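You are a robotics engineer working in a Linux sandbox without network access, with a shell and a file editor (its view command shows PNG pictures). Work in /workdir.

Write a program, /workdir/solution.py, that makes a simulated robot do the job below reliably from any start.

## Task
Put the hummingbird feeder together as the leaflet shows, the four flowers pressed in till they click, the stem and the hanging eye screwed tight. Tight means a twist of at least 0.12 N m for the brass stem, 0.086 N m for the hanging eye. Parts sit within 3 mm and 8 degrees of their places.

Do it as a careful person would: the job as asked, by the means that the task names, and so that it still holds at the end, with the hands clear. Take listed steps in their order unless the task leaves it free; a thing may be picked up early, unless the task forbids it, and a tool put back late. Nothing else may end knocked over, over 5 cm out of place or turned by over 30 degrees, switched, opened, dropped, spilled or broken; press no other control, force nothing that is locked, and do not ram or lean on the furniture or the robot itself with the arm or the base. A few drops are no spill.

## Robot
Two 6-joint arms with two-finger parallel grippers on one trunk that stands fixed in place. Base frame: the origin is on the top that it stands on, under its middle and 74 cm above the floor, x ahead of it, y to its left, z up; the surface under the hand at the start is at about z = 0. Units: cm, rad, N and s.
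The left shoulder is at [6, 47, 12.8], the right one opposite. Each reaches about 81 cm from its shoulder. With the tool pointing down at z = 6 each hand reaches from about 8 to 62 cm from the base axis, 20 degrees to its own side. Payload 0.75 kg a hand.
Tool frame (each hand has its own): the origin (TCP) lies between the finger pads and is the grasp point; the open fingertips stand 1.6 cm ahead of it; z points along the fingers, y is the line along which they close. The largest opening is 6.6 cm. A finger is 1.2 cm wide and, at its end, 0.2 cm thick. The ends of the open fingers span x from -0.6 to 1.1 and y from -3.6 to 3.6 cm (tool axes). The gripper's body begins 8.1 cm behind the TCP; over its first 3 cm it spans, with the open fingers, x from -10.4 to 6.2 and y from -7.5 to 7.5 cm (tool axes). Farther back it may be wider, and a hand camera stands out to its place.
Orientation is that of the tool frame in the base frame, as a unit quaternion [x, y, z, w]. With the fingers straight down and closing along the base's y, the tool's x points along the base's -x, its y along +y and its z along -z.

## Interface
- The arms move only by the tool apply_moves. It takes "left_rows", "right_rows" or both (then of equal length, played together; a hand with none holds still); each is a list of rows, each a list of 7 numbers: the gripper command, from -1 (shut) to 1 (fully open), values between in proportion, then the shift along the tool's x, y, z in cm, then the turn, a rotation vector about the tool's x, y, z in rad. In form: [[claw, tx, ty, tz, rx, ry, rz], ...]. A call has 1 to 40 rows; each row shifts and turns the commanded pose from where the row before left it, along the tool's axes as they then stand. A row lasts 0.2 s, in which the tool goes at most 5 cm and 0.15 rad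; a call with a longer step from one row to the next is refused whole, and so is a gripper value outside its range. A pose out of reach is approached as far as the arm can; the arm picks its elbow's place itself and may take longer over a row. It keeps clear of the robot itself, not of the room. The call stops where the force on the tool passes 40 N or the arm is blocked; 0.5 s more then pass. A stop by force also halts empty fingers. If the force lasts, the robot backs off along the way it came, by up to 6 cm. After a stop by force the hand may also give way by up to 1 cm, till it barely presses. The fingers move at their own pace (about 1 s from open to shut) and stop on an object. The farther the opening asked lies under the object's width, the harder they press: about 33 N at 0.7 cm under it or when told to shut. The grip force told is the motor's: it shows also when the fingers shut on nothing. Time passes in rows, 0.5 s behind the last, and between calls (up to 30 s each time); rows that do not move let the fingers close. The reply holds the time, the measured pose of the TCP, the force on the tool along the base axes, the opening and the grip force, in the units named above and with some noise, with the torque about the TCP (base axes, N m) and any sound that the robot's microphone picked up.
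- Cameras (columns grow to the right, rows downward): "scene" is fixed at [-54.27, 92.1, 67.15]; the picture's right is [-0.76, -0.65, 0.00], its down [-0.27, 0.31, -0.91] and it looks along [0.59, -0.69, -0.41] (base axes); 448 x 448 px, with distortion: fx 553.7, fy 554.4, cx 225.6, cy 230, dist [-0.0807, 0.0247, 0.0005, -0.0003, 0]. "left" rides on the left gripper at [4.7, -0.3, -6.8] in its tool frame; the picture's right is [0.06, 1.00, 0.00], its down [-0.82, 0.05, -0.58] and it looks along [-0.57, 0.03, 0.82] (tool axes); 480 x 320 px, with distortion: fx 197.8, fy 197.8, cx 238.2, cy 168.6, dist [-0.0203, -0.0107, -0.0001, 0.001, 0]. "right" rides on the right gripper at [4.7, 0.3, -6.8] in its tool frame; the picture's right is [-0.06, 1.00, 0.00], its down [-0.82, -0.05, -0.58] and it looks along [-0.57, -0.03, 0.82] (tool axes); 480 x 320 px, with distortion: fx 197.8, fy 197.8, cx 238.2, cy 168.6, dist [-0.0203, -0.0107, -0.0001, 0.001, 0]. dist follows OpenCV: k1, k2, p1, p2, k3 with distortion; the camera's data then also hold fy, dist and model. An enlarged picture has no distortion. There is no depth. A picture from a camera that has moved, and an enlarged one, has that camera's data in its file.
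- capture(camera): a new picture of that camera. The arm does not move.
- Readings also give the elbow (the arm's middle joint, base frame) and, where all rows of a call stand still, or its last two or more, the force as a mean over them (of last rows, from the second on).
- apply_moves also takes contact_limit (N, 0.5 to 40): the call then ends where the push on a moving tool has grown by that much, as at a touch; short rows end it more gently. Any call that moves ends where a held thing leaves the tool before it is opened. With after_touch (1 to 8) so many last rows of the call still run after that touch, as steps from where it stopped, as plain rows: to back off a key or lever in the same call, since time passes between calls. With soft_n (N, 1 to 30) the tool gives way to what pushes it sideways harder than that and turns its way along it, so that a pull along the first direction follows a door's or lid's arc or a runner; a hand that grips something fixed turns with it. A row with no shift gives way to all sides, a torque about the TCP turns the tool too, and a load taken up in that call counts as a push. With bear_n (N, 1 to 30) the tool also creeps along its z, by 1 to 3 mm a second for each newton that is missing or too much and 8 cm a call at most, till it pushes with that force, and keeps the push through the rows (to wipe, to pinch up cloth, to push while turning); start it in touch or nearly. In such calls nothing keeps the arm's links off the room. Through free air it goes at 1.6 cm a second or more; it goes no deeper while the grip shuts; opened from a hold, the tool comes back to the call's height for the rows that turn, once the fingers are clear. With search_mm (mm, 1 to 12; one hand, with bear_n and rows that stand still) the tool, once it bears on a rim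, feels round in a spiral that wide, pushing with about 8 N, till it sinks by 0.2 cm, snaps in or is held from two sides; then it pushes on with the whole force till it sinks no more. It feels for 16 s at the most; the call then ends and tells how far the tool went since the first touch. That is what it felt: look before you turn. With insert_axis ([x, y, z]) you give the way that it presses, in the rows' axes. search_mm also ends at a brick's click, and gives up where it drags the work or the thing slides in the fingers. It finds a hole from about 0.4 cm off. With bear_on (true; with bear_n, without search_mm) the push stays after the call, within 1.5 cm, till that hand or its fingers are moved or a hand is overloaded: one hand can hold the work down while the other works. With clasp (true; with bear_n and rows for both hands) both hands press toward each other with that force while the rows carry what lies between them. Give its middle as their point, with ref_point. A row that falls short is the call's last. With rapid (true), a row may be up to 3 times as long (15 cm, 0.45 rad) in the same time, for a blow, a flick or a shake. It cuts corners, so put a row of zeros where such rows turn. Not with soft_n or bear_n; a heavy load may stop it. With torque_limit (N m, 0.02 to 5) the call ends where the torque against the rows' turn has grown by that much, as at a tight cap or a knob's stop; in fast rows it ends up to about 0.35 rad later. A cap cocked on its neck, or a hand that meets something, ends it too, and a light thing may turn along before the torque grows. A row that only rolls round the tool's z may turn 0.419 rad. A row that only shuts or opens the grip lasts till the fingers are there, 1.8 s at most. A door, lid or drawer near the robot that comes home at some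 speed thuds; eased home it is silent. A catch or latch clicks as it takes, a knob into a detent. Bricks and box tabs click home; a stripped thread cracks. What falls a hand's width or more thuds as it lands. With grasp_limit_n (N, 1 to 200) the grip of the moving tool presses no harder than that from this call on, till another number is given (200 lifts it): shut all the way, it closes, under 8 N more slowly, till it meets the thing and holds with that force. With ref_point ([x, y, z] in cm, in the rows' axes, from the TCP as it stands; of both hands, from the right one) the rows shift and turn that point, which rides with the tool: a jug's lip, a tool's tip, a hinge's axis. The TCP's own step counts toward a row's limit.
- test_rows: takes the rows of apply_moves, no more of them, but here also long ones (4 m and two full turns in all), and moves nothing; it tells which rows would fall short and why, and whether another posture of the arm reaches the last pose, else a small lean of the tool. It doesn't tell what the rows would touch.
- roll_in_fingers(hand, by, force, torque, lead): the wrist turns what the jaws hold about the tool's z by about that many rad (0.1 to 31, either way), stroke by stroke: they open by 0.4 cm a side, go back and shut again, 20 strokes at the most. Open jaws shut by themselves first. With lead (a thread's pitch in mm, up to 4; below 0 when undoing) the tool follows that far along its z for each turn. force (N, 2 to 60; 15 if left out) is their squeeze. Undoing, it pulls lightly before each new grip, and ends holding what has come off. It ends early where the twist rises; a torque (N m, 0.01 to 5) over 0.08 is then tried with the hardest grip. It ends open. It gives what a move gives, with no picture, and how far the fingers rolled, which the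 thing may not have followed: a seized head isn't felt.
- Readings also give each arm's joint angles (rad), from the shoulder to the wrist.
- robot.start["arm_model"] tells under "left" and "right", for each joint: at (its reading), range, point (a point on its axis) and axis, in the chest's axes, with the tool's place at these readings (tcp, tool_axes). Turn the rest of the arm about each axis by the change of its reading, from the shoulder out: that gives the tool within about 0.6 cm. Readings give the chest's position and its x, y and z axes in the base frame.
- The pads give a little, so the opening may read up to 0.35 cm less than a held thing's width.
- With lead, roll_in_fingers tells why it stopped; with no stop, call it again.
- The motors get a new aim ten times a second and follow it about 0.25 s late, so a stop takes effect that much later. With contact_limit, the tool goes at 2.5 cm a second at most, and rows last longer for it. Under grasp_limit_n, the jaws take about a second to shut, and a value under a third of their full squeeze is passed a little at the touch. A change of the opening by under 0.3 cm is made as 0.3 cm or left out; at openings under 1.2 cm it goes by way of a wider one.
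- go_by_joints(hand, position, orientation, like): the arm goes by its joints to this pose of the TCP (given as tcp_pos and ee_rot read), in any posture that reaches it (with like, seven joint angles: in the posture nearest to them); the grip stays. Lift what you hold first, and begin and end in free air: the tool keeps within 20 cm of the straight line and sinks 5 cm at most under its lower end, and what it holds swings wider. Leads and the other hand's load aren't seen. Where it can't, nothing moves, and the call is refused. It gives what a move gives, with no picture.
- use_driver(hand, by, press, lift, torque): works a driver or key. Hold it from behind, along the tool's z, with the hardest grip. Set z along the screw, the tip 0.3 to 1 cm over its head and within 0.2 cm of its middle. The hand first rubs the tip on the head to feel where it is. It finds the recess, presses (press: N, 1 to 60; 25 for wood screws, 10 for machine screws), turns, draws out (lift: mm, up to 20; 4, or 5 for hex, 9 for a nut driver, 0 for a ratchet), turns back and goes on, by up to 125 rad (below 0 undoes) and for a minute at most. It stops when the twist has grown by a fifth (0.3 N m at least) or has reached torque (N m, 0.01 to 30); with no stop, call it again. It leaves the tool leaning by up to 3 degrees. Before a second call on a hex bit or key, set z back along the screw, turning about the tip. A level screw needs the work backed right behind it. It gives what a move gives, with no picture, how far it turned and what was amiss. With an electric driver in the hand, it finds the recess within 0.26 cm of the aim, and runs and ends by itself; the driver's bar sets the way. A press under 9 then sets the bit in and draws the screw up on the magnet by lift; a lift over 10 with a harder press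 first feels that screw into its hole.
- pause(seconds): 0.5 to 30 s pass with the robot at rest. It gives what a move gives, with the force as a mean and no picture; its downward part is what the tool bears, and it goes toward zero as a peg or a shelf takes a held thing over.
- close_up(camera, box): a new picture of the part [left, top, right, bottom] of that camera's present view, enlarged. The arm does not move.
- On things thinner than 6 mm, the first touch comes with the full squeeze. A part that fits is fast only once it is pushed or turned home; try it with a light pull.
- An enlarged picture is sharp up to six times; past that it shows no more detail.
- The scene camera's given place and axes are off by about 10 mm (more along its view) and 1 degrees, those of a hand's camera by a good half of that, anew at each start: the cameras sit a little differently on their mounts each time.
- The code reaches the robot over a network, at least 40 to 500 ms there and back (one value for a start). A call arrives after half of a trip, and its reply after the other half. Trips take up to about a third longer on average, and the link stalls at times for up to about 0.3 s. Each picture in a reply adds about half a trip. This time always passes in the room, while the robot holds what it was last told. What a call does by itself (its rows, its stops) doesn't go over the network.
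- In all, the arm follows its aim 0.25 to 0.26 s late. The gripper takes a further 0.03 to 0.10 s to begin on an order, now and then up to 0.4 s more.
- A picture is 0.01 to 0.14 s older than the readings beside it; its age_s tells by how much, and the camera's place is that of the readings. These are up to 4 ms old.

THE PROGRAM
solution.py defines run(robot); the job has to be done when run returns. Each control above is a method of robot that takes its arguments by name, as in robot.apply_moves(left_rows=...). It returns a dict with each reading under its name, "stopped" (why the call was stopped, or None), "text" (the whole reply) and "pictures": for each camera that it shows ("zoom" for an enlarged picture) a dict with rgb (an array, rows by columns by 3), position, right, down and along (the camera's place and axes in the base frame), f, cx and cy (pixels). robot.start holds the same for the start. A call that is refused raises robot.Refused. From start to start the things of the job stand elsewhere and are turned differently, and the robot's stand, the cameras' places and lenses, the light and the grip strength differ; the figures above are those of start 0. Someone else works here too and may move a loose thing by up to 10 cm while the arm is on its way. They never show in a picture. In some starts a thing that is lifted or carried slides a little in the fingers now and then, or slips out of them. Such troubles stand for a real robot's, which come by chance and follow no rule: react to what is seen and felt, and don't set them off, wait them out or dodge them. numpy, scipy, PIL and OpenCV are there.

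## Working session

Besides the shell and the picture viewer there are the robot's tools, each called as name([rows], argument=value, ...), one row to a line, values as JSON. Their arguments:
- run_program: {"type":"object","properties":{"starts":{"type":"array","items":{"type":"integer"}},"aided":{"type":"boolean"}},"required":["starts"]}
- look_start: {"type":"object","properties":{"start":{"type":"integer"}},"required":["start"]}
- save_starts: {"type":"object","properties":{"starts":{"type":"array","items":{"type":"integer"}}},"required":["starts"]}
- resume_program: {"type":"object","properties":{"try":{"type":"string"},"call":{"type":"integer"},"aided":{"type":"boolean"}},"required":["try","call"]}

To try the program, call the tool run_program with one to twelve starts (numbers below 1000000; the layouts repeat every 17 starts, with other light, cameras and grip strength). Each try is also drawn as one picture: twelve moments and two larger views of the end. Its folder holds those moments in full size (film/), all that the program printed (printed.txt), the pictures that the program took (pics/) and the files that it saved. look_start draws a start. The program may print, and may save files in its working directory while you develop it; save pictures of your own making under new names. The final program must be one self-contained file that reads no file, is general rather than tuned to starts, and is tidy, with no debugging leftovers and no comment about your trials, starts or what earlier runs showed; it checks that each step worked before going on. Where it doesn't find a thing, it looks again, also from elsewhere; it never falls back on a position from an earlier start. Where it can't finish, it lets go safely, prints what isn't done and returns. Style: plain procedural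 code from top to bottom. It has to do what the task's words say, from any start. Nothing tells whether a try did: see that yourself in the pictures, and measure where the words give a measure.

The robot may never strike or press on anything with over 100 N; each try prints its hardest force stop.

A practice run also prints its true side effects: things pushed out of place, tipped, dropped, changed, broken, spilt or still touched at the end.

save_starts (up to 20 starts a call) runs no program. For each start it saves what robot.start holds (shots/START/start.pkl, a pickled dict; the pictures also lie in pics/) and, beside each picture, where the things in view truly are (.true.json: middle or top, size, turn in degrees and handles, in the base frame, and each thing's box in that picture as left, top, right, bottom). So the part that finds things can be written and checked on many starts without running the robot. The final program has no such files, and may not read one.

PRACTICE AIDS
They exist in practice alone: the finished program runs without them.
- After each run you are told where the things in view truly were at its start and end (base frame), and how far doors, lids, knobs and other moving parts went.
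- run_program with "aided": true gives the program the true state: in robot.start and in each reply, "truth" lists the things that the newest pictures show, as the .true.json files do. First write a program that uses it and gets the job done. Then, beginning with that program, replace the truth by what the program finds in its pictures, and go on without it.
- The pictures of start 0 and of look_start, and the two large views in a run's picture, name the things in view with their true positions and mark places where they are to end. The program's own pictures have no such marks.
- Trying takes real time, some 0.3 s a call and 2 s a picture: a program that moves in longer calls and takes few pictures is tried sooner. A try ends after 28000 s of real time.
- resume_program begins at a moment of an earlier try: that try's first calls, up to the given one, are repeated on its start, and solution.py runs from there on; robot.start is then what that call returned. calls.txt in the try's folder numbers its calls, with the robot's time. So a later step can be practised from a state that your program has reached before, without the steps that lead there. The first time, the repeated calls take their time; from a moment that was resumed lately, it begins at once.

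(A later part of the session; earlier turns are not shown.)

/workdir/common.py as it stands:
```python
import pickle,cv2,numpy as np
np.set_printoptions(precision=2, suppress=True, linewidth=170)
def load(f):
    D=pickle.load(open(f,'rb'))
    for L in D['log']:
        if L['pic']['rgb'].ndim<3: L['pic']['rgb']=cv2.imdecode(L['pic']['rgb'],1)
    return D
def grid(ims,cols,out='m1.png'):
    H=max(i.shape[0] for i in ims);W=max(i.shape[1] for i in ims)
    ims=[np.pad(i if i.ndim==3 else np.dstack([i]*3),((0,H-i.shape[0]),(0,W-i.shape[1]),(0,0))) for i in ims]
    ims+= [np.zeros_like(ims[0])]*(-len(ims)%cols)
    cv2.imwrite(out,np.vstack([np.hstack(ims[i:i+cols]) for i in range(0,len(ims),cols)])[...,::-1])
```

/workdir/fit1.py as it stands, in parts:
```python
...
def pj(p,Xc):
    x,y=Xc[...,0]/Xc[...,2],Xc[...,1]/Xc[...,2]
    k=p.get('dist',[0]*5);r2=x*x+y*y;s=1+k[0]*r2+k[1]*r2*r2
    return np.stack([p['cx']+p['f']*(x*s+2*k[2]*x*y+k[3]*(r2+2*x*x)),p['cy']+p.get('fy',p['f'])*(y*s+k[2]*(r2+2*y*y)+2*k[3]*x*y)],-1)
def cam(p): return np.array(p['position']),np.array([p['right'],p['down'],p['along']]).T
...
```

run_program(starts=[10,8,6], aided=true)

```text
start 10: the program ran to its end; ended at 237 s after 182 calls; force stops 1, the hardest at 40 N; side effects: none; picture: runs/007_start10/film.png
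truly, at the start (base frame, cm): nectar dish middle [28.5, 10.6, 3.0], turned 154.0 degrees; feeder cover middle [31.3, 41.4, 1.4], turned -100.0 degrees; ant moat middle [43.1, 6.4, 1.0], turned 172.0 degrees; feeder flower middle [26.2, -4.5, 1.1], turned -30.0 degrees; feeder flower middle [13.8, -19.8, 1.1], turned -19.0 degrees; feeder flower middle [44.3, -10.6, 1.1], turned -151.0 degrees; feeder flower middle [35.3, -3.6, 1.1], turned -101.0 degrees; brass stem middle [31.1, -15.7, 7.3], turned 95.0 degrees; hanging eye middle [15.2, -0.8, 0.7], turned 180.0 degrees; small drying block middle [28.7, -20.0, 1.3], turned -85.0 degrees; feeder leaflet middle [60.4, 3.8, 13.3], turned -96.0 degrees
truly, at the end (base frame, cm): nectar dish middle [28.5, 10.6, 3.0], turned 154.0 degrees; feeder cover middle [31.3, 41.4, 1.4], turned -100.0 degrees; ant moat middle [43.1, 6.4, 1.0], turned 172.0 degrees; feeder flower middle [26.2, -4.5, 1.1], turned -30.0 degrees; feeder flower middle [13.8, -19.8, 1.1], turned -19.0 degrees; feeder flower middle [44.3, -10.6, 1.1], turned -151.0 degrees; feeder flower middle [35.3, -3.6, 1.1], turned -101.0 degrees; brass stem middle [31.1, -15.7, 7.3], turned 95.0 degrees; hanging eye middle [15.2, -0.8, 0.7], turned 180.0 degrees; small drying block middle [28.7, -20.0, 1.3], turned -85.0 degrees
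stopped stopped in row 7 (right hand): the arm was blocked (upper arm on something outside); the commanded pose is now the measured one
stopped stopped in row 3 (right hand): the arm was blocked (upper arm on something outside); the commanded pose is now the measured one
stopped stopped in row 4 (right hand): the force on the tool passed its limit at 40 N (the readings are from after the stop); the commanded pose is now the measured one

start 8: the program ran to its end; ended at 169 s after 182 calls; force stops 0; side effects: none; picture: runs/007_start8/film.png
truly, at the start (base frame, cm): nectar dish middle [22.5, 2.6, 3.0], turned 28.0 degrees; feeder cover middle [26.5, 31.3, 1.4], turned 6.0 degrees; ant moat middle [42.6, 10.6, 1.0], turned -81.0 degrees; feeder flower middle [37.7, -15.6, 1.1], turned -121.0 degrees; feeder flower middle [39.1, -9.7, 1.1], turned 122.0 degrees; feeder flower middle [36.9, 4.2, 1.1], turned -101.0 degrees; feeder flower middle [17.1, -33.9, 1.1], turned 50.0 degrees; brass stem middle [29.3, -16.5, 7.3], turned 90.0 degrees; hanging eye middle [16.4, -23.4, 0.7], turned 126.0 degrees; feeder leaflet middle [61.5, 12.7, 13.3], turned -90.0 degrees; small drying block middle [26.5, -20.5, 1.3], turned -90.0 degrees
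truly, at the end (base frame, cm): nectar dish middle [22.5, 2.6, 3.0], turned 28.0 degrees; feeder cover middle [26.5, 31.3, 1.4], turned 6.0 degrees; ant moat middle [42.6, 10.6, 1.0], turned -81.0 degrees; feeder flower middle [37.7, -15.6, 1.1], turned -121.0 degrees; feeder flower middle [39.1, -9.7, 1.1], turned 122.0 degrees; feeder flower middle [36.9, 4.2, 1.1], turned -101.0 degrees; feeder flower middle [17.1, -33.9, 1.1], turned 50.0 degrees; brass stem middle [29.3, -16.5, 7.3], turned 90.0 degrees; hanging eye middle [16.4, -23.4, 0.7], turned 126.0 degrees; small drying block middle [26.5, -20.5, 1.3], turned -90.0 degrees
stopped stopped in row 5 (right hand): the arm was blocked; the commanded pose is now the measured one

start 6: the program ran to its end; ended at 165 s after 182 calls; force stops 0; side effects: none; picture: runs/007_start6/film.png
truly, at the start (base frame, cm): nectar dish middle [18.4, 4.9, 3.0], turned -67.0 degrees; feeder cover middle [31.2, 31.6, 1.4], turned 5.0 degrees; ant moat middle [36.9, -24.2, 1.0], turned 144.0 degrees; feeder flower middle [16.7, -11.2, 1.1], turned -28.0 degrees; feeder flower middle [40.0, -12.2, 1.1], turned 125.0 degrees; feeder flower middle [39.3, 2.9, 1.1], turned -11.0 degrees; feeder flower middle [10.5, -15.4, 1.1], turned 0.0 degrees; brass stem middle [29.3, -16.5, 7.3], turned 90.0 degrees; hanging eye middle [25.1, -19.7, 2.3], turned 88.0 degrees; feeder leaflet middle [60.4, -0.5, 13.3], turned -95.0 degrees; small drying block middle [26.5, -20.5, 1.3], turned -90.0 degrees
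truly, at the end (base frame, cm): nectar dish middle [18.4, 4.9, 3.0], turned -67.0 degrees; feeder cover middle [31.2, 31.6, 1.4], turned 5.0 degrees; ant moat middle [36.9, -24.2, 1.0], turned 144.0 degrees; feeder flower middle [16.7, -11.2, 1.1], turned -28.0 degrees; feeder flower middle [40.0, -12.2, 1.1], turned 125.0 degrees; feeder flower middle [39.3, 2.9, 1.1], turned -11.0 degrees; feeder flower middle [10.5, -15.4, 1.1], turned 0.0 degrees; brass stem middle [29.3, -16.5, 7.3], turned 90.0 degrees; hanging eye middle [25.1, -19.7, 2.3], turned 88.0 degrees; small drying block middle [26.5, -20.5, 1.3], turned -90.0 degrees
stopped stopped in row 4 (right hand): the arm was blocked; the commanded pose is now the measured one
```

```bash
cd /workdir; python3 - <<'E'
from common import *
for s in (10,8):
    D=load(f'runs/007_start{s}/log.pkl')
    for L in D['log']:
        if L['h']=='right' and L['tag']=='v':
            r=L['r'];print(r['clock'],r['right_tcp_pos'],r['right_joint angles'],r['right_elbow'],r['right_wrist_force'])
E
grep -n -i "stop\|block" runs/007_start10/calls.txt | head; sed -n 120,135p runs/007_start10/calls.txt
```

```text
143.8 [26.33, -20.34, 20.45] [0.955, 0.012, 0.0, 1.642, -0.059, 1.623, 0.909] [9.69, -41.8, 42.71] [-2.2, -2.1, 2.6]
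147.7 [33.78, -7.49, 23.47] [0.976, 0.747, 0.0, 0.403, -0.052, 2.185, 1.058] [19.91, -26.51, 30.81] [-11.0, -18.3, -9.8]
151.8 [22.87, -5.01, 25.78] [1.147, 0.513, 0.0, 0.74, 0.106, 2.047, 0.36] [14.21, -28.9, 36.0] [9.0, 18.4, 7.0]
156.1 [20.95, -22.51, 26.4] [1.126, -0.382, 0.0, 1.857, -0.148, 1.447, 0.288] [3.59, -52.08, 42.89] [-1.5, -3.0, -7.6]
159.3 [20.66, -23.28, 23.84] [1.103, -0.382, 0.0, 1.936, -0.122, 1.414, 0.126] [3.5, -52.0, 42.9] [-2.9, -3.7, -5.8]
163.6 [24.47, -7.58, 21.46] [1.141, 0.433, 0.0, 1.023, -0.024, 1.901, -0.838] [13.48, -30.6, 37.52] [-3.8, -8.0, -3.4]
167.2 [33.9, -7.5, 19.9] [0.874, 0.81, 0.0, 0.445, 0.244, 2.192, -1.302] [22.58, -27.22, 29.21] [-16.1, -17.7, -9.0]
171.1 [36.39, -10.22, 21.13] [0.712, 0.398, 0.0, 1.131, 0.41, 1.613, -2.056] [18.9, -35.8, 38.2] [15.3, 13.0, 4.8]
175.8 [22.09, -17.94, 23.04] [1.133, 0.002, 0.0, 1.574, -0.113, 1.709, -0.545] [8.5, -41.61, 42.78] [5.8, 10.7, 2.7]
179.5 [16.7, -6.76, 24.73] [1.3, 0.047, 0.0, 1.466, 0.024, 1.41, -0.611] [7.99, -39.91, 42.5] [-1.7, -5.8, -1.0]
184.0 [26.89, -24.62, 19.43] [0.883, -0.375, 0.0, 2.101, -0.11, 1.093, 0.229] [2.51, -51.21, 42.89] [6.3, 8.4, 4.8]
187.4 [23.41, -28.59, 19.15] [0.808, -0.407, 0.0, 2.1, 0.007, 1.351, 0.202] [1.58, -51.58, 42.71] [3.1, -4.7, 2.2]
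192.3 [13.65, 0.15, 27.43] [1.443, 0.469, 0.0, 0.745, -0.086, 1.888, 2.117] [8.39, -28.3, 36.91] [-1.8, -22.4, -12.1]
195.8 [18.52, -4.77, 19.12] [1.316, 0.562, 0.0, 0.916, -0.082, 2.016, 1.883] [11.3, -26.69, 35.0] [-0.5, -2.1, 2.0]
198.9 [18.18, -2.17, 19.84] [1.335, 0.735, 0.0, 0.586, -0.087, 2.187, 2.032] [11.7, -23.09, 31.08] [-6.8, -25.7, -8.7]
203.6 [35.95, -23.22, 17.95] [0.621, 0.222, 0.0, 1.461, 0.094, 1.663, 1.789] [16.09, -39.79, 40.8] [11.5, 8.7, 3.5]
207.7 [26.77, -6.56, 19.63] [1.101, 0.604, 0.0, 0.817, -0.016, 2.033, 3.058] [15.9, -27.39, 34.09] [-5.6, -11.4, -3.9]
210.6 [26.84, -6.43, 19.56] [1.101, 0.609, 0.0, 0.806, -0.014, 2.033, 3.058] [16.01, -27.3, 33.98] [-10.0, -19.7, -8.1]
213.8 [22.68, -10.74, 17.3] [1.237, 0.428, 0.0, 1.225, -0.206, 1.904, 2.882] [11.91, -30.09, 37.6] [6.5, 18.4, 3.1]
217.3 [24.57, -4.81, 19.73] [1.094, 0.597, 0.0, 0.826, 0.161, 1.993, 2.592] [16.0, -27.7, 34.29] [-11.1, -19.3, -9.2]
220.4 [25.81, -2.79, 19.79] [1.093, 0.808, 0.0, 0.443, 0.171, 2.187, 2.501] [17.9, -24.08, 29.2] [-12.1, -20.5, -9.1]
224.2 [20.66, -3.21, 17.73] [1.223, 0.602, 0.0, 0.878, 0.063, 1.946, 1.765] [13.51, -26.42, 34.09] [8.5, 23.6, 4.9]
228.1 [25.52, -11.15, 18.57] [1.318, 0.251, 0.0, 1.478, -0.518, 1.597, 1.396] [9.29, -34.2, 40.38] [4.1, 15.7, 2.9]
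231.8 [28.99, -8.63, 26.17] [1.096, 0.586, 0.0, 0.616, -0.18, 2.183, 0.812] [15.79, -27.8, 34.51] [-10.7, -20.3, -12.1]
102.2 [26.14, -20.14, 20.51] [0.96, 0.014, 0.0, 1.641, -0.056, 1.623, 0.923] [9.58, -41.8, 42.7] [0.7, -0.3, 5.4]
104.9 [33.96, -7.15, 23.22] [0.976, 0.749, 0.0, 0.405, -0.051, 2.166, 1.054] [19.9, -26.51, 30.69] [-13.4, -22.4, -15.2]
107.9 [22.73, -5.12, 26.02] [1.148, 0.532, 0.0, 0.7, 0.11, 2.089, 0.367] [14.4, -28.41, 35.6] [6.7, 14.8, 4.1]
110.8 [20.68, -23.82, 26.56] [1.126, -0.449, 0.0, 1.913, -0.168, 1.419, 0.304] [2.71, -53.91, 42.4] [2.7, 9.6, 5.7]
113.2 [20.2, -28.58, 25.02] [0.96, -0.634, 0.0, 2.091, -0.056, 1.36, -0.169] [-1.41, -57.61, 40.49] [3.6, -6.9, -6.2]
116.3 [24.38, -7.32, 21.11] [1.15, 0.443, 0.0, 1.018, -0.031, 1.899, -0.84] [13.5, -30.29, 37.28] [-6.7, -17.5, -6.5]
118.8 [34.16, -7.01, 19.64] [0.873, 0.813, 0.0, 0.445, 0.255, 2.164, -1.318] [22.72, -27.2, 29.1] [-21.7, -23.6, -17.4]
121.4 [36.0, -10.57, 21.34] [0.714, 0.4, 0.0, 1.119, 0.407, 1.649, -2.044] [19.0, -35.79, 38.09] [16.1, 13.7, 4.9]
124.7 [22.03, -17.95, 23.34] [1.134, 0.003, 0.0, 1.562, -0.115, 1.724, -0.546] [8.6, -41.52, 42.81] [7.2, 12.0, 4.0]
127.2 [16.91, -6.81, 24.63] [1.293, 0.042, 0.0, 1.475, 0.024, 1.4, -0.611] [8.01, -40.01, 42.49] [-3.4, -11.7, -5.5]
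130.6 [26.94, -24.73, 19.29] [0.878, -0.377, 0.0, 2.108, -0.108, 1.086, 0.222] [2.52, -51.2, 42.89] [4.3, 5.9, 0.0]
133.1 [17.77, -33.59, 24.05] [0.705, -0.625, 0.0, 2.087, 0.129, 1.651, 0.201] [-3.69, -55.2, 40.61] [2.1, 3.0, -6.7]
137.3 [14.01, 0.08, 28.28] [1.44, 0.473, 0.0, 0.709, -0.093, 1.909, 2.114] [8.5, -28.18, 36.8] [2.0, 6.2, 7.4]
139.7 [18.39, -4.89, 19.0] [1.319, 0.564, 0.0, 0.918, -0.084, 2.021, 1.89] [11.3, -26.59, 35.0] [1.2, 5.2, 5.8]
141.6 [18.02, -2.15, 19.82] [1.339, 0.735, 0.0, 0.59, -0.087, 2.187, 2.032] [11.61, -23.1, 31.1] [-5.0, -23.9, -8.5]
145.1 [35.91, -23.36, 18.06] [0.621, 0.216, 0.0, 1.464, 0.091, 1.662, 1.789] [16.01, -39.89, 40.81] [9.6, 8.2, 0.3]
148.2 [26.82, -6.67, 19.59] [1.098, 0.597, 0.0, 0.827, -0.009, 2.025, 3.054] [15.91, -27.6, 34.29] [-10.3, -18.1, -7.9]
149.9 [26.89, -6.34, 19.47] [1.098, 0.611, 0.0, 0.806, -0.005, 2.03, 3.054] [16.08, -27.3, 33.9] [-2.8, -4.8, 0.6]
152.1 [22.63, -10.87, 17.28] [1.239, 0.421, 0.0, 1.237, -0.211, 1.897, 2.885] [11.8, -30.3, 37.8] [5.5, 15.9, 1.3]
154.6 [24.71, -5.09, 19.83] [1.087, 0.592, 0.0, 0.833, 0.161, 1.997, 2.588] [16.1, -27.79, 34.4] [-10.2, -18.6, -7.5]
156.5 [26.07, -2.88, 19.72] [1.087, 0.799, 0.0, 0.459, 0.168, 2.175, 2.487] [17.89, -24.31, 29.39] [-11.4, -21.7, -8.8]
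159.3 [20.47, -2.95, 17.56] [1.23, 0.616, 0.0, 0.86, 0.059, 1.953, 1.773] [13.4, -26.09, 33.91] [6.7, 15.9, 2.0]
162.1 [25.58, -11.09, 18.67] [1.318, 0.253, 0.0, 1.473, -0.52, 1.6, 1.391] [9.29, -34.11, 40.29] [3.3, 16.2, 1.7]
164.6 [29.08, -8.66, 26.28] [1.093, 0.59, 0.0, 0.604, -0.178, 2.192, 0.81] [16.0, -27.8, 34.4] [-11.5, -21.7, -13.5]
120 156.5 s capture
121 158.2 s apply_moves
122 159.3 s apply_moves
123 159.7 s capture
124 162.4 s apply_moves
125 163.6 s apply_moves
126 164.0 s capture
127 166.1 s apply_moves
128 167.2 s apply_moves
129 167.6 s capture
130 170.0 s apply_moves
131 171.1 s apply_moves
132 171.5 s capture
133 174.6 s apply_moves
134 175.8 s apply_moves
135 176.2 s capture
```

View /workdir/runs/007_start10/film.png

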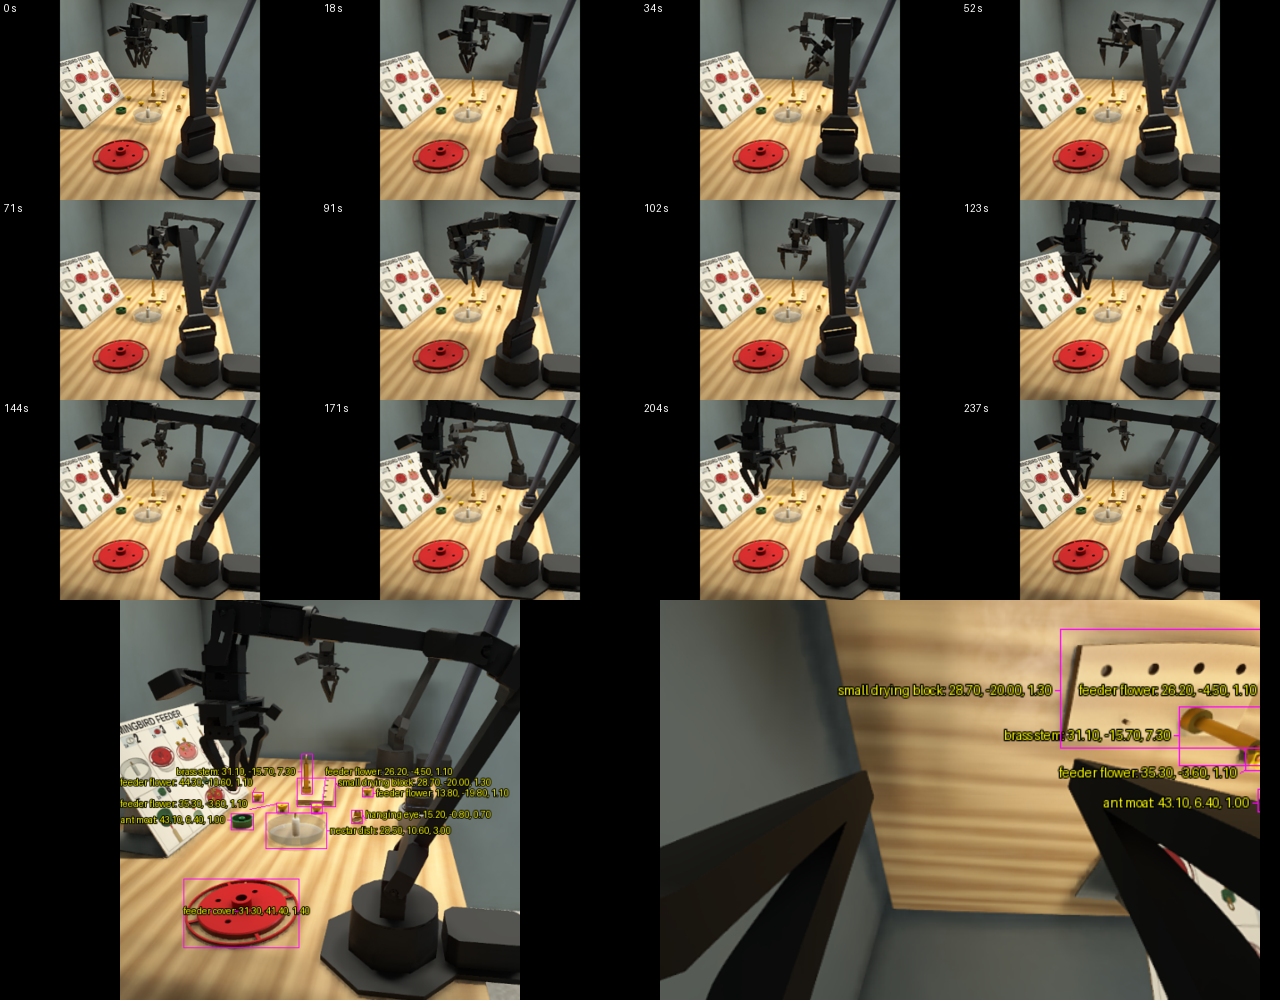

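```bash
cd /workdir; cat > c1.py <<'E'
from common import *
def chroma(rgb):
    f=cv2.GaussianBlur(rgb.astype('f4'),(0,0),.7)+6
    l=np.log(f);a=l[...,0]-l[...,1];b=l[...,1]-l[...,2]
    wood=(a>.08)&(a<.45)&(b>.2)&(b<.8)&(f[...,1]>60)
    a0,b0=np.median(a[wood]),np.median(b[wood])
    return a-a0,b-b0,l[...,1]-np.median(l[...,1][wood]),(a0,b0)
ims=[]
for s,c in [(2,'right'),(6,'right'),(7,'left'),(14,'right'),(2,'left'),(13,'right')]:
    rgb=cv2.imread(f'shots/{s}/pics/000_{c}.png')[...,::-1][:170]
    a,b,l,m=chroma(rgb);print(m)
    ims+=[rgb,np.clip(128+a*400,0,255).astype('u1'),np.clip(128+b*200,0,255).astype('u1'),np.clip(128+(b-1.2*a)*250,0,255).astype('u1')]
grid(ims,4)
E
python3 c1.py
```

```text
(np.float32(0.21859264), np.float32(0.3678391))
(np.float32(0.24085188), np.float32(0.46879816))
(np.float32(0.285398), np.float32(0.43447804))
(np.float32(0.20594215), np.float32(0.3678813))
(np.float32(0.18983555), np.float32(0.34374952))
(np.float32(0.22977686), np.float32(0.42076588))
```

View /workdir/m1.png

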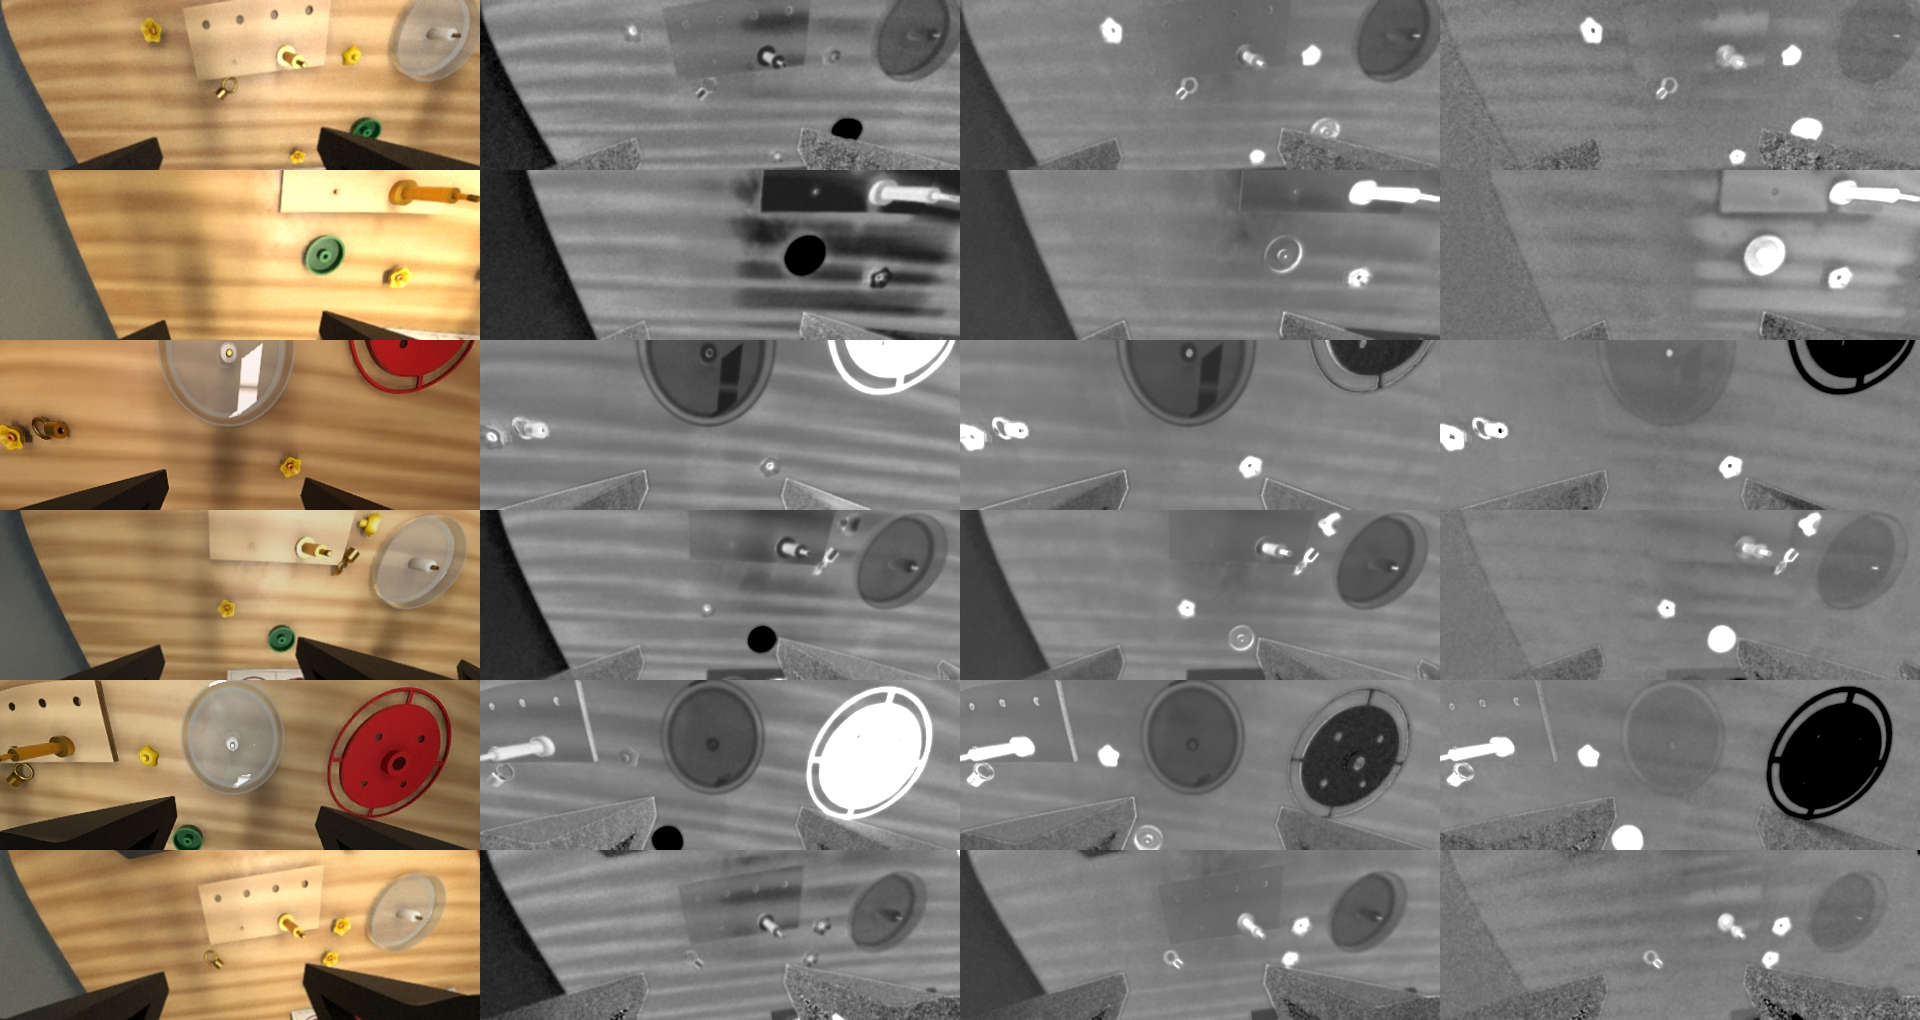

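```bash
cd /workdir; cat > ident.py <<'E'
from common import *
import sys
from fit1 import pj,cam
from scipy.optimize import least_squares
from scipy.spatial.transform import Rotation as R
def chroma(rgb):
    f=cv2.GaussianBlur(rgb.astype('f4'),(0,0),.5)+6
    l=np.log(f);a=l[...,0]-l[...,1];b=l[...,1]-l[...,2]
    wood=(a>.08)&(a<.45)&(b>.2)&(b<.8)&(f[...,1]>60)
    return a-np.median(a[wood]),b-np.median(b[wood]),l[...,1]-np.median(l[...,1][wood]),f
def lathe(prof,n=40):
    a=np.arange(n)*2*np.pi/n
    return np.vstack([np.stack([r*np.cos(a),r*np.sin(a),z+0*a],1) for r,z in prof])
FL=lathe([(.32,0),(.46,.4),(1.0,1.05),(1.3,1.6),(1.5,2.2)]);MO=lathe([(2.5,0),(2.7,2)]);HO=lathe([(.5,0)])
def cen(u):
    m=cv2.moments(cv2.convexHull(u.astype('f4')));return np.array([m['m10'],m['m01']])/m['m00'],m['m00']
def blobs(mask):
    out=[]
    for c in cv2.findContours(mask.astype('u1'),cv2.RETR_EXTERNAL,cv2.CHAIN_APPROX_NONE)[0]:
        c=c[:,0]
        if len(c)<12 or c.min()<2 or c[:,0].max()>mask.shape[1]-3 or c[:,1].max()>mask.shape[0]-3 or cv2.contourArea(c)<10: continue
        u=(c+.5)/3-.5;out.append((*cen(u),u))
    return out
def up(x): return cv2.resize(x,None,fx=3,fy=3,interpolation=cv2.INTER_LINEAR)
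def frames(am,q):
    T=np.eye(4);A=[];P=[]
    for i in range(7):
        ax=np.array(am['axis'][i]);pt=np.array(am['point'][i])+[0,0,12.8]
        A.append(T[:3,:3]@ax);P.append(T[:3,:3]@pt+T[:3,3])
        M=np.eye(4);M[:3,:3]=R.from_rotvec(ax*(q[i]-am['at'][i])).as_matrix();M[:3,3]=pt-M[:3,:3]@pt;T=T@M
    k=[0,1,3,4,5,6]
    return np.array(A)[k],np.array(P)[k],T[:3,:3]@(np.array(am['tcp'])+[0,0,12.8])+T[:3,3]
def views(f,h):
    D=load(f);am=D['start']['arm_model'][h];V=[]
    for L in D['log']:
        if L['h']!=h or L['tag']!='v':continue
        p=L['pic'];a,b,l,g=chroma(p['rgb']);r=L['r']
        A,P,tcp=frames(am,r[h+'_joint angles'])
        fing=cv2.dilate((g.max(2)<62).astype('u1'),np.ones((5,5)))>0;fing[:110]=0
        red=(up(a-.6*b)>.3)
        disc=np.zeros(red.shape,'u1');cv2.drawContours(disc,cv2.findContours(cv2.morphologyEx(red.astype('u1'),cv2.MORPH_OPEN,np.ones((9,9))),cv2.RETR_EXTERNAL,1)[0],-1,1,-1)
        lr=up(np.log(g[...,0]));dark=lr<cv2.medianBlur((lr*40).astype('u1'),61)/40-.35
        B={'flower':blobs(up(b)>.38),'moat':blobs(up(a)<-.42),'hole':blobs((disc>0)&(~red|dark))}
        for k in B: B[k]=[x for x in B[k] if not fing[x[2][:,1].round().astype(int),x[2][:,0].round().astype(int)].any()]
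        V.append(dict(p=p,A=A,P=P,tcp=np.array(r[h+'_tcp_pos']),Q=R.from_quat(r[h+'_ee_rot']).as_matrix(),B=B,q=np.delete(r[h+'_joint angles'],2),F=np.array(r[h+'_wrist_force']),M=np.array(r[h+'_moment']),fk=tcp))
    LM=[]
    for t in D['start']['truth']:
        c=np.array([*t['centre'][:2],0])
        if 'flower' in t['name'] and t['tilt']==0: LM.append(('flower',c,FL))
        if 'moat' in t['name']: LM.append(('moat',c,MO))
        if 'cover' in t['name']:
            for i in range(4): y=np.radians(t['yaw']+90*i);LM.append(('hole',c+[4.7*np.cos(y),4.7*np.sin(y),1.1],HO))
    return V,LM
def grav(v):
    # gravity torque per joint (N m), rough masses
    P,A=v['P'],v['A'];com=[(2,(P[1]+P[2])/2,.9),(3,(P[2]+P[3])/2,.55),(4,(P[3]+P[4])/2,.4),(5,(P[4]+P[5])/2,.15),(6,P[5]*.85+v['tcp']*.15,.7)]
    return np.array([sum(A[j]@np.cross(c-P[j],[0,0,-9.81*m]) for k,c,m in com if k>j)/100 for j in range(6)])
def true_cam(v,dq,mount):
    t,Q=cam(v['p'])
    t=t+v['Q']@mount[:3];Q=R.from_rotvec(v['Q']@mount[3:]).as_matrix()@Q
    for j in range(5,-1,-1):
        M=R.from_rotvec(v['A'][j]*dq[j]).as_matrix();t=M@(t-v['P'][j])+v['P'][j];Q=M@Q
    return t,Q
def dqs(v,x):
    return x[:6]+x[12:18]*v['g']+x[18:24]*v['s']
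def match(V,LM,x,tol):
    O=[]
    for i,v in enumerate(V):
        t,Q=true_cam(v,dqs(v,x),x[6:12])
        for j,(k,c,S) in enumerate(LM):
            Xc=(c+S-t)@Q
            if Xc[:,2].min()<5 or abs(Xc[0,:2]/Xc[0,2]).max()>1.4: continue
            m,ar=cen(pj(v['p'],Xc));ref=c+[0,0,S[:,2].mean()]
            cand=[b for b in v['B'][k] if (.75 if k!='hole' else .5)<b[1]/ar<1.35 and np.linalg.norm(b[0]-m)<tol]
            if cand:
                b=min(cand,key=lambda b:np.linalg.norm(b[0]-m));O.append((i,j,ref,b[0]-m+pj(v['p'],(ref-t)@Q),b[1]/ar))
    return O
def solve(V,LM,sig,x=None,tols=(25,12,6,4)):
    x=np.zeros(24+2*len(LM)) if x is None else x
    sig=np.r_[sig,[.06]*2*len(LM)]
    for tol in tols:
        O=match(V,LM,x,tol)
        def res(z):
            x=z*sig;C=[true_cam(v,dqs(v,x),x[6:12]) for v in V]
            return np.r_[np.concatenate([(pj(V[i]['p'],(X+[*x[24+2*j:][:2],0]-C[i][0])@C[i][1])-u)/.4 for i,j,X,u,_ in O]),z]
        s=least_squares(res,x/sig,loss='soft_l1',f_scale=1.5,max_nfev=12);x=s.x*sig
    e=s.fun[:2*len(O)].reshape(-1,2)*.4
    return x,O,e,np.sqrt(np.diag(np.linalg.inv(s.jac.T@s.jac)))*sig
if __name__=='__main__':
  for s in sys.argv[1:]:
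    for h in ('left','right'):
        V,LM=views(f'runs/007_start{s}/log.pkl',h)
        for v in V:
            v['g']=grav(v);v['s']=np.tanh(np.array([v['A'][j]@(np.cross(v['tcp']-v['P'][j],v['F'])/100+v['M']) for j in range(6)])/np.array([.3,.5,.5,.1,.1,.05]))
        print(s,h,'fk err',np.abs([v['fk']-v['tcp'] for v in V]).max(0))
        x=None
        for name,cg,cb in (('offsets',1e-7,1e-7),('+grav',.01,1e-7),('+back',.01,.005)):
            x,O,e,sd=solve(V,LM,np.r_[[.04]*6,[.6]*3,[.012]*3,[cg]*6,[cb]*6],x,(25,12,6,4) if x is None else (4,))
            print(name,len(O),'med',np.median(np.linalg.norm(e,axis=1)).round(2),'dq',np.degrees(x[:6]),'mount',x[6:9],np.degrees(x[9:12]),'g',np.degrees(x[12:18]),'b',np.degrees(x[18:24]))
        print('   sd',np.degrees(sd[:6]),sd[6:9],np.degrees(sd[9:24]))
E
time python3 ident.py 10 8 6
```

```text
10 left fk err [0.07 0.05 0.1 ]
offsets 54 med 0.29 dq [ 1.26  0.1  -0.24 -3.19 -0.2  -0.13] mount [ 0.71  0.68 -0.79] [-0.09 -0.36 -0.18] g [ 0. -0. -0.  0.  0.  0.] b [ 0. -0. -0. -0.  0.  0.]
+grav 54 med 0.32 dq [ 1.24  0.54  0.81 -3.18 -0.06 -0.11] mount [ 0.71  0.72 -0.78] [-0.   -0.38 -0.12] g [-0.   -0.06 -0.3   0.12  0.35  0.  ] b [ 0.  0.  0. -0.  0.  0.]
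+back 54 med 0.28 dq [ 1.26  0.48  0.27 -3.17 -0.01 -0.1 ] mount [ 0.73  0.72 -0.74] [-0.02 -0.41 -0.1 ] g [ 0.   -0.05 -0.19  0.09  0.33  0.  ] b [ 0.04  0.09 -0.08 -0.02  0.04  0.15]
   sd [0.06 0.26 0.64 0.04 0.1  0.66] [0.06 0.09 0.07] [0.09 0.09 0.66 0.57 0.02 0.15 0.12 0.16 0.57 0.02 0.09 0.09 0.02 0.06 0.06]
10 right fk err [0.08 0.06 0.06]
offsets 58 med 0.44 dq [ 1.1   0.11 -0.04 -2.25 -0.66 -3.89] mount [-0.6  -0.48  1.28] [-0.56 -0.3  -0.29] g [-0.  0. -0.  0.  0.  0.] b [ 0. -0. -0. -0.  0.  0.]
+grav 58 med 0.43 dq [ 1.13 -0.19  0.11 -2.27 -0.63 -3.9 ] mount [-0.62 -0.48  1.37] [-0.55 -0.27 -0.28] g [ 0.    0.02 -0.02  0.24  0.14 -0.  ] b [ 0. -0. -0. -0.  0.  0.]
+back 58 med 0.39 dq [ 1.07 -0.28 -0.58 -2.19 -0.49 -3.9 ] mount [-0.59 -0.49  1.43] [-0.57 -0.28 -0.3 ] g [ 0.    0.03  0.12  0.28  0.2  -0.  ] b [ 0.02 -0.1   0.01 -0.    0.02  0.08]
   sd [0.07 0.22 0.78 0.06 0.13 0.72] [0.06 0.08 0.11] [0.11 0.11 0.72 0.57 0.02 0.18 0.19 0.19 0.57 0.01 0.04 0.03 0.02 0.03 0.05]
8 left fk err [0.05 0.04 0.09]
offsets 67 med 0.31 dq [-0.25 -0.13  0.24 -0.25  0.72  1.67] mount [-0.2  -0.2  -0.18] [-0.25  0.93 -0.17] g [ 0. -0.  0. -0. -0.  0.] b [-0.  0.  0.  0.  0. -0.]
+grav 67 med 0.28 dq [-0.27  0.85 -0.62 -0.21  0.86  1.68] mount [-0.14 -0.18 -0.33] [-0.21  0.86 -0.15] g [-0.   -0.07  0.1  -0.4  -0.33 -0.  ] b [-0.  0.  0. -0.  0.  0.]
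+back 68 med 0.23 dq [-0.27  0.99 -0.25 -0.21  0.88  1.66] mount [-0.13 -0.18 -0.33] [-0.22  0.84 -0.16] g [-0.   -0.09  0.01 -0.42 -0.21 -0.  ] b [-0.    0.    0.08 -0.01 -0.06 -0.  ]
   sd [0.05 0.26 0.6  0.04 0.1  0.68] [0.05 0.08 0.07] [0.09 0.08 0.67 0.57 0.02 0.14 0.12 0.17 0.57 0.02 0.04 0.05 0.02 0.04 0.06]
8 right fk err [0.06 0.05 0.08]
offsets 46 med 0.43 dq [-0.51 -0.28  0.38 -0.38  1.11 -3.18] mount [-0.05  0.04  0.35] [-0.03  0.02 -0.15] g [ 0. -0.  0. -0.  0. -0.] b [-0.  0.  0.  0.  0.  0.]
+grav 46 med 0.38 dq [-0.61  0.67 -0.27 -0.32  1.08 -3.14] mount [0.02 0.01 0.14] [-0.11 -0.11 -0.15] g [ 0.   -0.06  0.08 -0.71 -0.45  0.  ] b [-0.  0.  0.  0.  0.  0.]
+back 46 med 0.36 dq [-0.63  0.5  -0.37 -0.29  1.06 -3.15] mount [-0.    0.04  0.14] [-0.07 -0.09 -0.17] g [ 0.   -0.04  0.12 -0.66 -0.4   0.  ] b [ 0.    0.03  0.03  0.01 -0.01  0.08]
   sd [0.08 0.26 0.83 0.07 0.15 0.69] [0.06 0.09 0.11] [0.12 0.12 0.69 0.57 0.02 0.18 0.2  0.21 0.57 0.02 0.05 0.03 0.03 0.02 0.06]
6 left fk err [0.07 0.06 0.07]
offsets 49 med 0.46 dq [-1.45 -0.46 -0.08  4.41  0.44 -2.4 ] mount [ 0.43  0.3  -0.49] [-0.14 -0.93  0.25] g [ 0. -0. -0.  0. -0.  0.] b [-0.  0. -0. -0. -0.  0.]
+grav 49 med 0.37 dq [-1.47 -0.69  1.43  4.32  0.65 -2.5 ] mount [ 0.5   0.34 -0.26] [-0.08 -1.12  0.23] g [ 0.   -0.01 -0.38  0.74  0.79  0.  ] b [-0.  0.  0. -0.  0.  0.]
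+back 49 med 0.41 dq [-1.5  -0.56  1.71  4.34  0.67 -2.56] mount [ 0.51  0.39 -0.32] [-0.02 -1.13  0.23] g [ 0.   -0.02 -0.47  0.73  0.85 -0.  ] b [-0.04  0.05  0.02 -0.07 -0.02  0.03]
   sd [0.06 0.26 0.62 0.04 0.11 0.7 ] [0.07 0.09 0.08] [0.08 0.13 0.69 0.57 0.02 0.14 0.15 0.21 0.57 0.02 0.04 0.05 0.02 0.05 0.07]
6 right fk err [0.08 0.04 0.07]
offsets 54 med 0.46 dq [ 0.92  0.3  -0.06 -2.15 -0.59 -1.28] mount [ 0.15 -0.16  1.12] [-0.1  -0.36 -0.13] g [-0.  0. -0. -0. -0. -0.] b [ 0.  0.  0.  0.  0. -0.]
+grav 55 med 0.42 dq [ 0.91  0.45 -0.1  -2.17 -0.76 -1.26] mount [ 0.11 -0.18  0.89] [-0.13 -0.27 -0.12] g [ 0.    0.01  0.04 -0.51 -0.28 -0.  ] b [ 0.  0.  0.  0.  0. -0.]
+back 55 med 0.43 dq [ 0.92  0.26 -0.19 -2.19 -0.83 -1.26] mount [ 0.09 -0.2   0.92] [-0.16 -0.21 -0.13] g [-0.    0.02  0.09 -0.47 -0.26 -0.  ] b [ 0.    0.07 -0.02  0.02  0.04 -0.02]
   sd [0.05 0.25 0.73 0.06 0.13 0.67] [0.05 0.08 0.11] [0.1  0.1  0.67 0.57 0.02 0.16 0.21 0.21 0.57 0.02 0.04 0.03 0.02 0.03 0.05]
real	0m30.275s
user	0m47.833s
sys	0m0.543s
```

```bash
cd /workdir; python3 - <<'E'
from common import *
ims=[]
for s,h in ((10,'left'),(8,'right'),(6,'left')):
    D=load(f'runs/007_start{s}/log.pkl')
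    for L in D['log']:
        if L['h']==h and L['tag'].startswith('gz'):
            ims.append((255*(L['pic']['rgb']/255)**.55).astype('u1')); print(L['r'][h+'_grip_width'],L['pic']['f'],L['pic']['cx'],L['pic']['cy'])
grid(ims,3)
E
```

```text
6.6 446.2 247.8 202.6
3.29 446.2 247.8 202.6
0.0 446.2 247.8 202.6
6.6 446.2 247.8 202.6
3.3 446.2 247.8 202.6
0.0 446.2 247.8 202.6
6.61 446.2 247.8 202.6
3.29 446.2 247.8 202.6
0.0 446.2 247.8 202.6
```

View /workdir/m1.png

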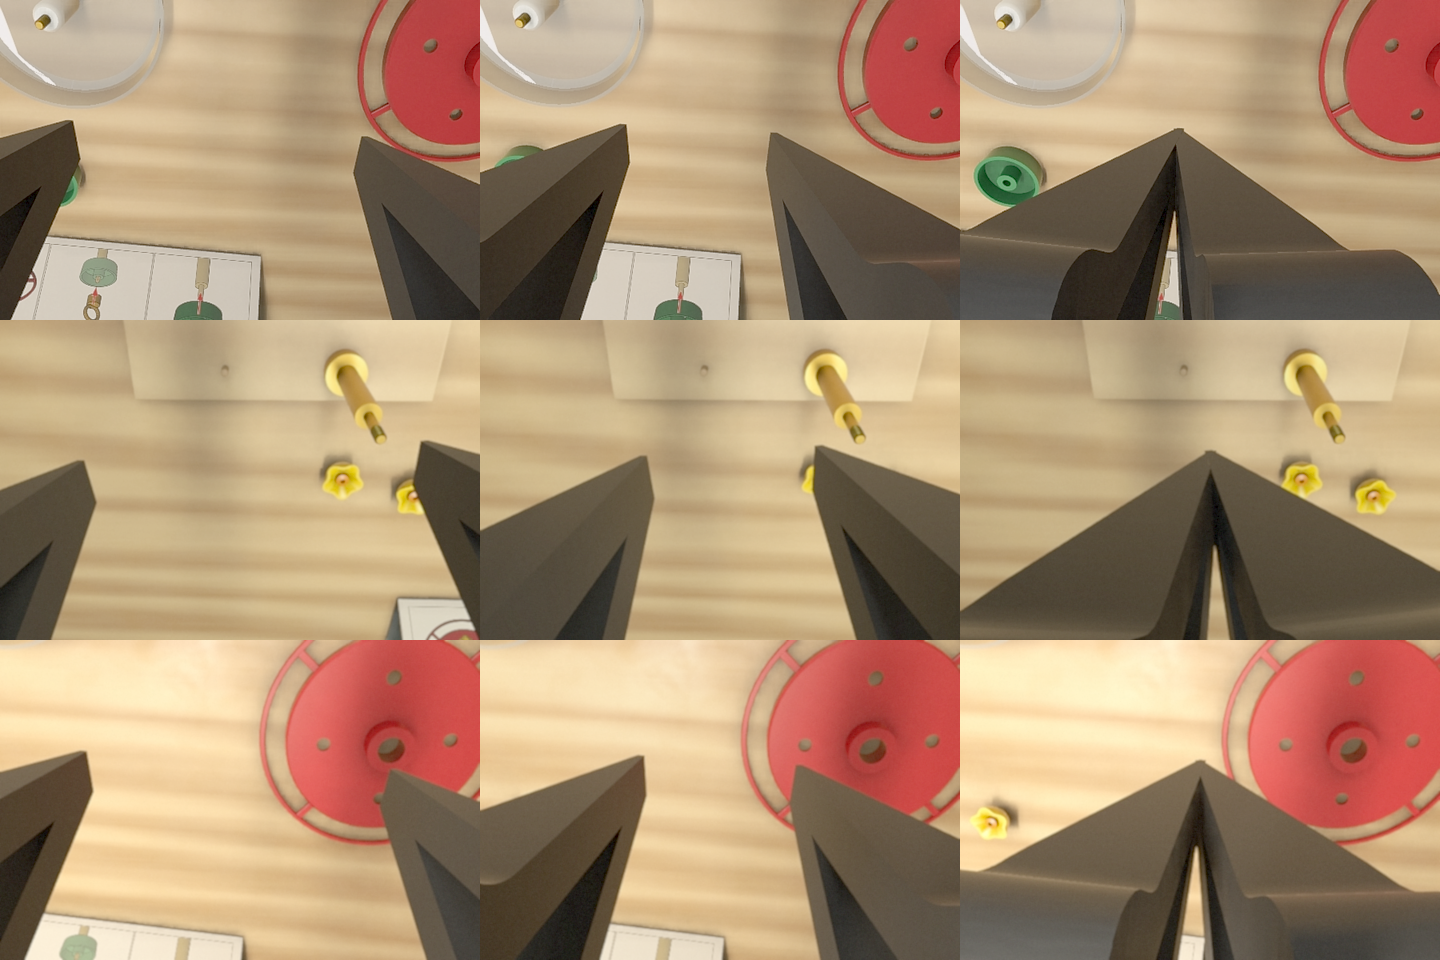

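```bash
cd /workdir; cat > tips.py <<'E'
from ident import *
obs=[]
for s in (10,8,6):
    D=load(f'runs/007_start{s}/log.pkl')
    for h in ('left','right'):
        V,LM=views(f'runs/007_start{s}/log.pkl',h)
        for v in V: v['g']=grav(v);v['s']=0*v['g']
        x,O,e,sd=solve(V,LM,np.r_[[.04]*6,[.6]*3,[.012]*3,[1e-7]*12])
        v=V[0];t,Q=cam(v['p']);t0=v['Q'].T@(t-v['tcp']);Q0=v['Q'].T@Q
        ts=np.array([v['Q'].T@(cam(v['p'])[0]-v['tcp']) for v in V]);Qs=R.from_matrix([v['Q'].T@cam(v['p'])[1] for v in V])
        t0=ts.mean(0);Q0=Qs.mean().as_matrix()
        print(s,h,'nominal',t0.round(3),ts.std(0).round(3),Q0.round(4).T.tolist(),{k:v['p'][k] for k in ('f','cx','cy','dist')})
        t=t0+x[6:9];Q=R.from_rotvec(x[9:12]).as_matrix()@Q0
        I=np.array([v['p']['rgb'][...,0] for v in V]).astype('f4');m=np.percentile(I,80,axis=0)
        mk=up(m)<(np.median(m[200:260,20:60])+np.median(m[60:100,200:280]))/2
        n,lab=cv2.connectedComponents(mk.astype('u1'))
        for sg,seed in ((-1,(60,190)),(1,(420,195))):
            yy,xx=np.nonzero(lab==lab[seed[1]*3,seed[0]*3]);u=(np.stack([xx,yy],1)+.5)/3-.5;u=u[u[:,1]<200]
            out=[]
            for d in ([-sg*.7,-1],[-sg,0.]):
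                k=u@d;out.append(u[k>k.max()-.3].mean(0))
            obs.append((v['p'],t,Q,sg,out))
        A=[]
        for k in (0,1):
            rays=[]
            for p,t,Q,sg,out in obs[-2:]:
                r=cv2.undistortPoints(out[k].reshape(1,1,2),np.array([[p['f'],0,p['cx']],[0,p['fy'],p['cy']],[0,0,1]]),np.array(p['dist'],float))[0,0];rays.append(Q@[*r,1])
            lam=6.6/np.linalg.norm(rays[1]-rays[0]);print('    ',k,t+lam*rays[0],t+lam*rays[1])
E
python3 tips.py
```

```text
10 left nominal [ 4.7  -0.3  -6.85] [0.03 0.03 0.02] [[0.0594, 0.9982, -0.0001], [-0.8169, 0.0486, -0.5748], [-0.5737, 0.0342, 0.8183]] {'f': 197.8, 'cx': 238.2, 'cy': 168.6, 'dist': array([-0.02, -0.01, -0.  ,  0.  ,  0.  ])}
     0 [ 4.39  3.69 -5.33] [ 3.62 -2.86 -5.58]
     1 [ 4.08  3.77 -5.62] [ 3.52 -2.8  -5.71]
10 right nominal [ 4.7   0.28 -6.89] [0.02 0.02 0.02] [[-0.0599, 0.9982, -0.0007], [-0.8169, -0.0494, -0.5747], [-0.5737, -0.0338, 0.8184]] {'f': 197.8, 'cx': 238.2, 'cy': 168.6, 'dist': array([-0.02, -0.01, -0.  ,  0.  ,  0.  ])}
     0 [ 0.8  -3.22  1.46] [0.74 3.38 1.6 ]
     1 [-0.15 -3.22  1.48] [-0.22  3.37  1.62]
8 left nominal [ 4.7  -0.27 -6.85] [0.04 0.03 0.02] [[0.0623, 0.9981, -0.0003], [-0.8166, 0.0508, -0.5749], [-0.5738, 0.0361, 0.8182]] {'f': 197.8, 'cx': 238.2, 'cy': 168.6, 'dist': array([-0.02, -0.01, -0.  ,  0.  ,  0.  ])}
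     0 [ 0.75 -3.32  1.72] [0.86 3.27 1.46]
     1 [-0.24 -3.31  1.8 ] [-0.15  3.29  1.53]
8 right nominal [ 4.7   0.27 -6.88] [0.02 0.02 0.02] [[-0.0577, 0.9983, -0.0002], [-0.8166, -0.0473, -0.5753], [-0.5743, -0.033, 0.818]] {'f': 197.8, 'cx': 238.2, 'cy': 168.6, 'dist': array([-0.02, -0.01, -0.  ,  0.  ,  0.  ])}
     0 [ 0.83 -3.13  1.23] [0.78 3.47 1.44]
     1 [-0.11 -3.14  1.26] [-0.16  3.46  1.48]
6 left nominal [ 4.68 -0.28 -6.84] [0.04 0.05 0.02] [[0.0598, 0.9982, 0.0004], [-0.8168, 0.0492, -0.5748], [-0.5738, 0.034, 0.8183]] {'f': 197.8, 'cx': 238.2, 'cy': 168.6, 'dist': array([-0.02, -0.01, -0.  ,  0.  ,  0.  ])}
     0 [ 3.85  3.41 -5.23] [ 3.39 -3.18 -5.3 ]
     1 [ 3.66  3.42 -5.38] [ 3.24 -3.17 -5.41]
6 right nominal [ 4.7   0.28 -6.91] [0.03 0.03 0.02] [[-0.0599, 0.9982, 0.0008], [-0.8167, -0.0486, -0.575], [-0.5739, -0.0351, 0.8182]] {'f': 197.8, 'cx': 238.2, 'cy': 168.6, 'dist': array([-0.02, -0.01, -0.  ,  0.  ,  0.  ])}
     0 [5.67 7.3  1.09] [ 2.46  2.09 -1.4 ]
     1 [2.65 8.91 1.3 ] [ 1.02  2.67 -0.11]
```

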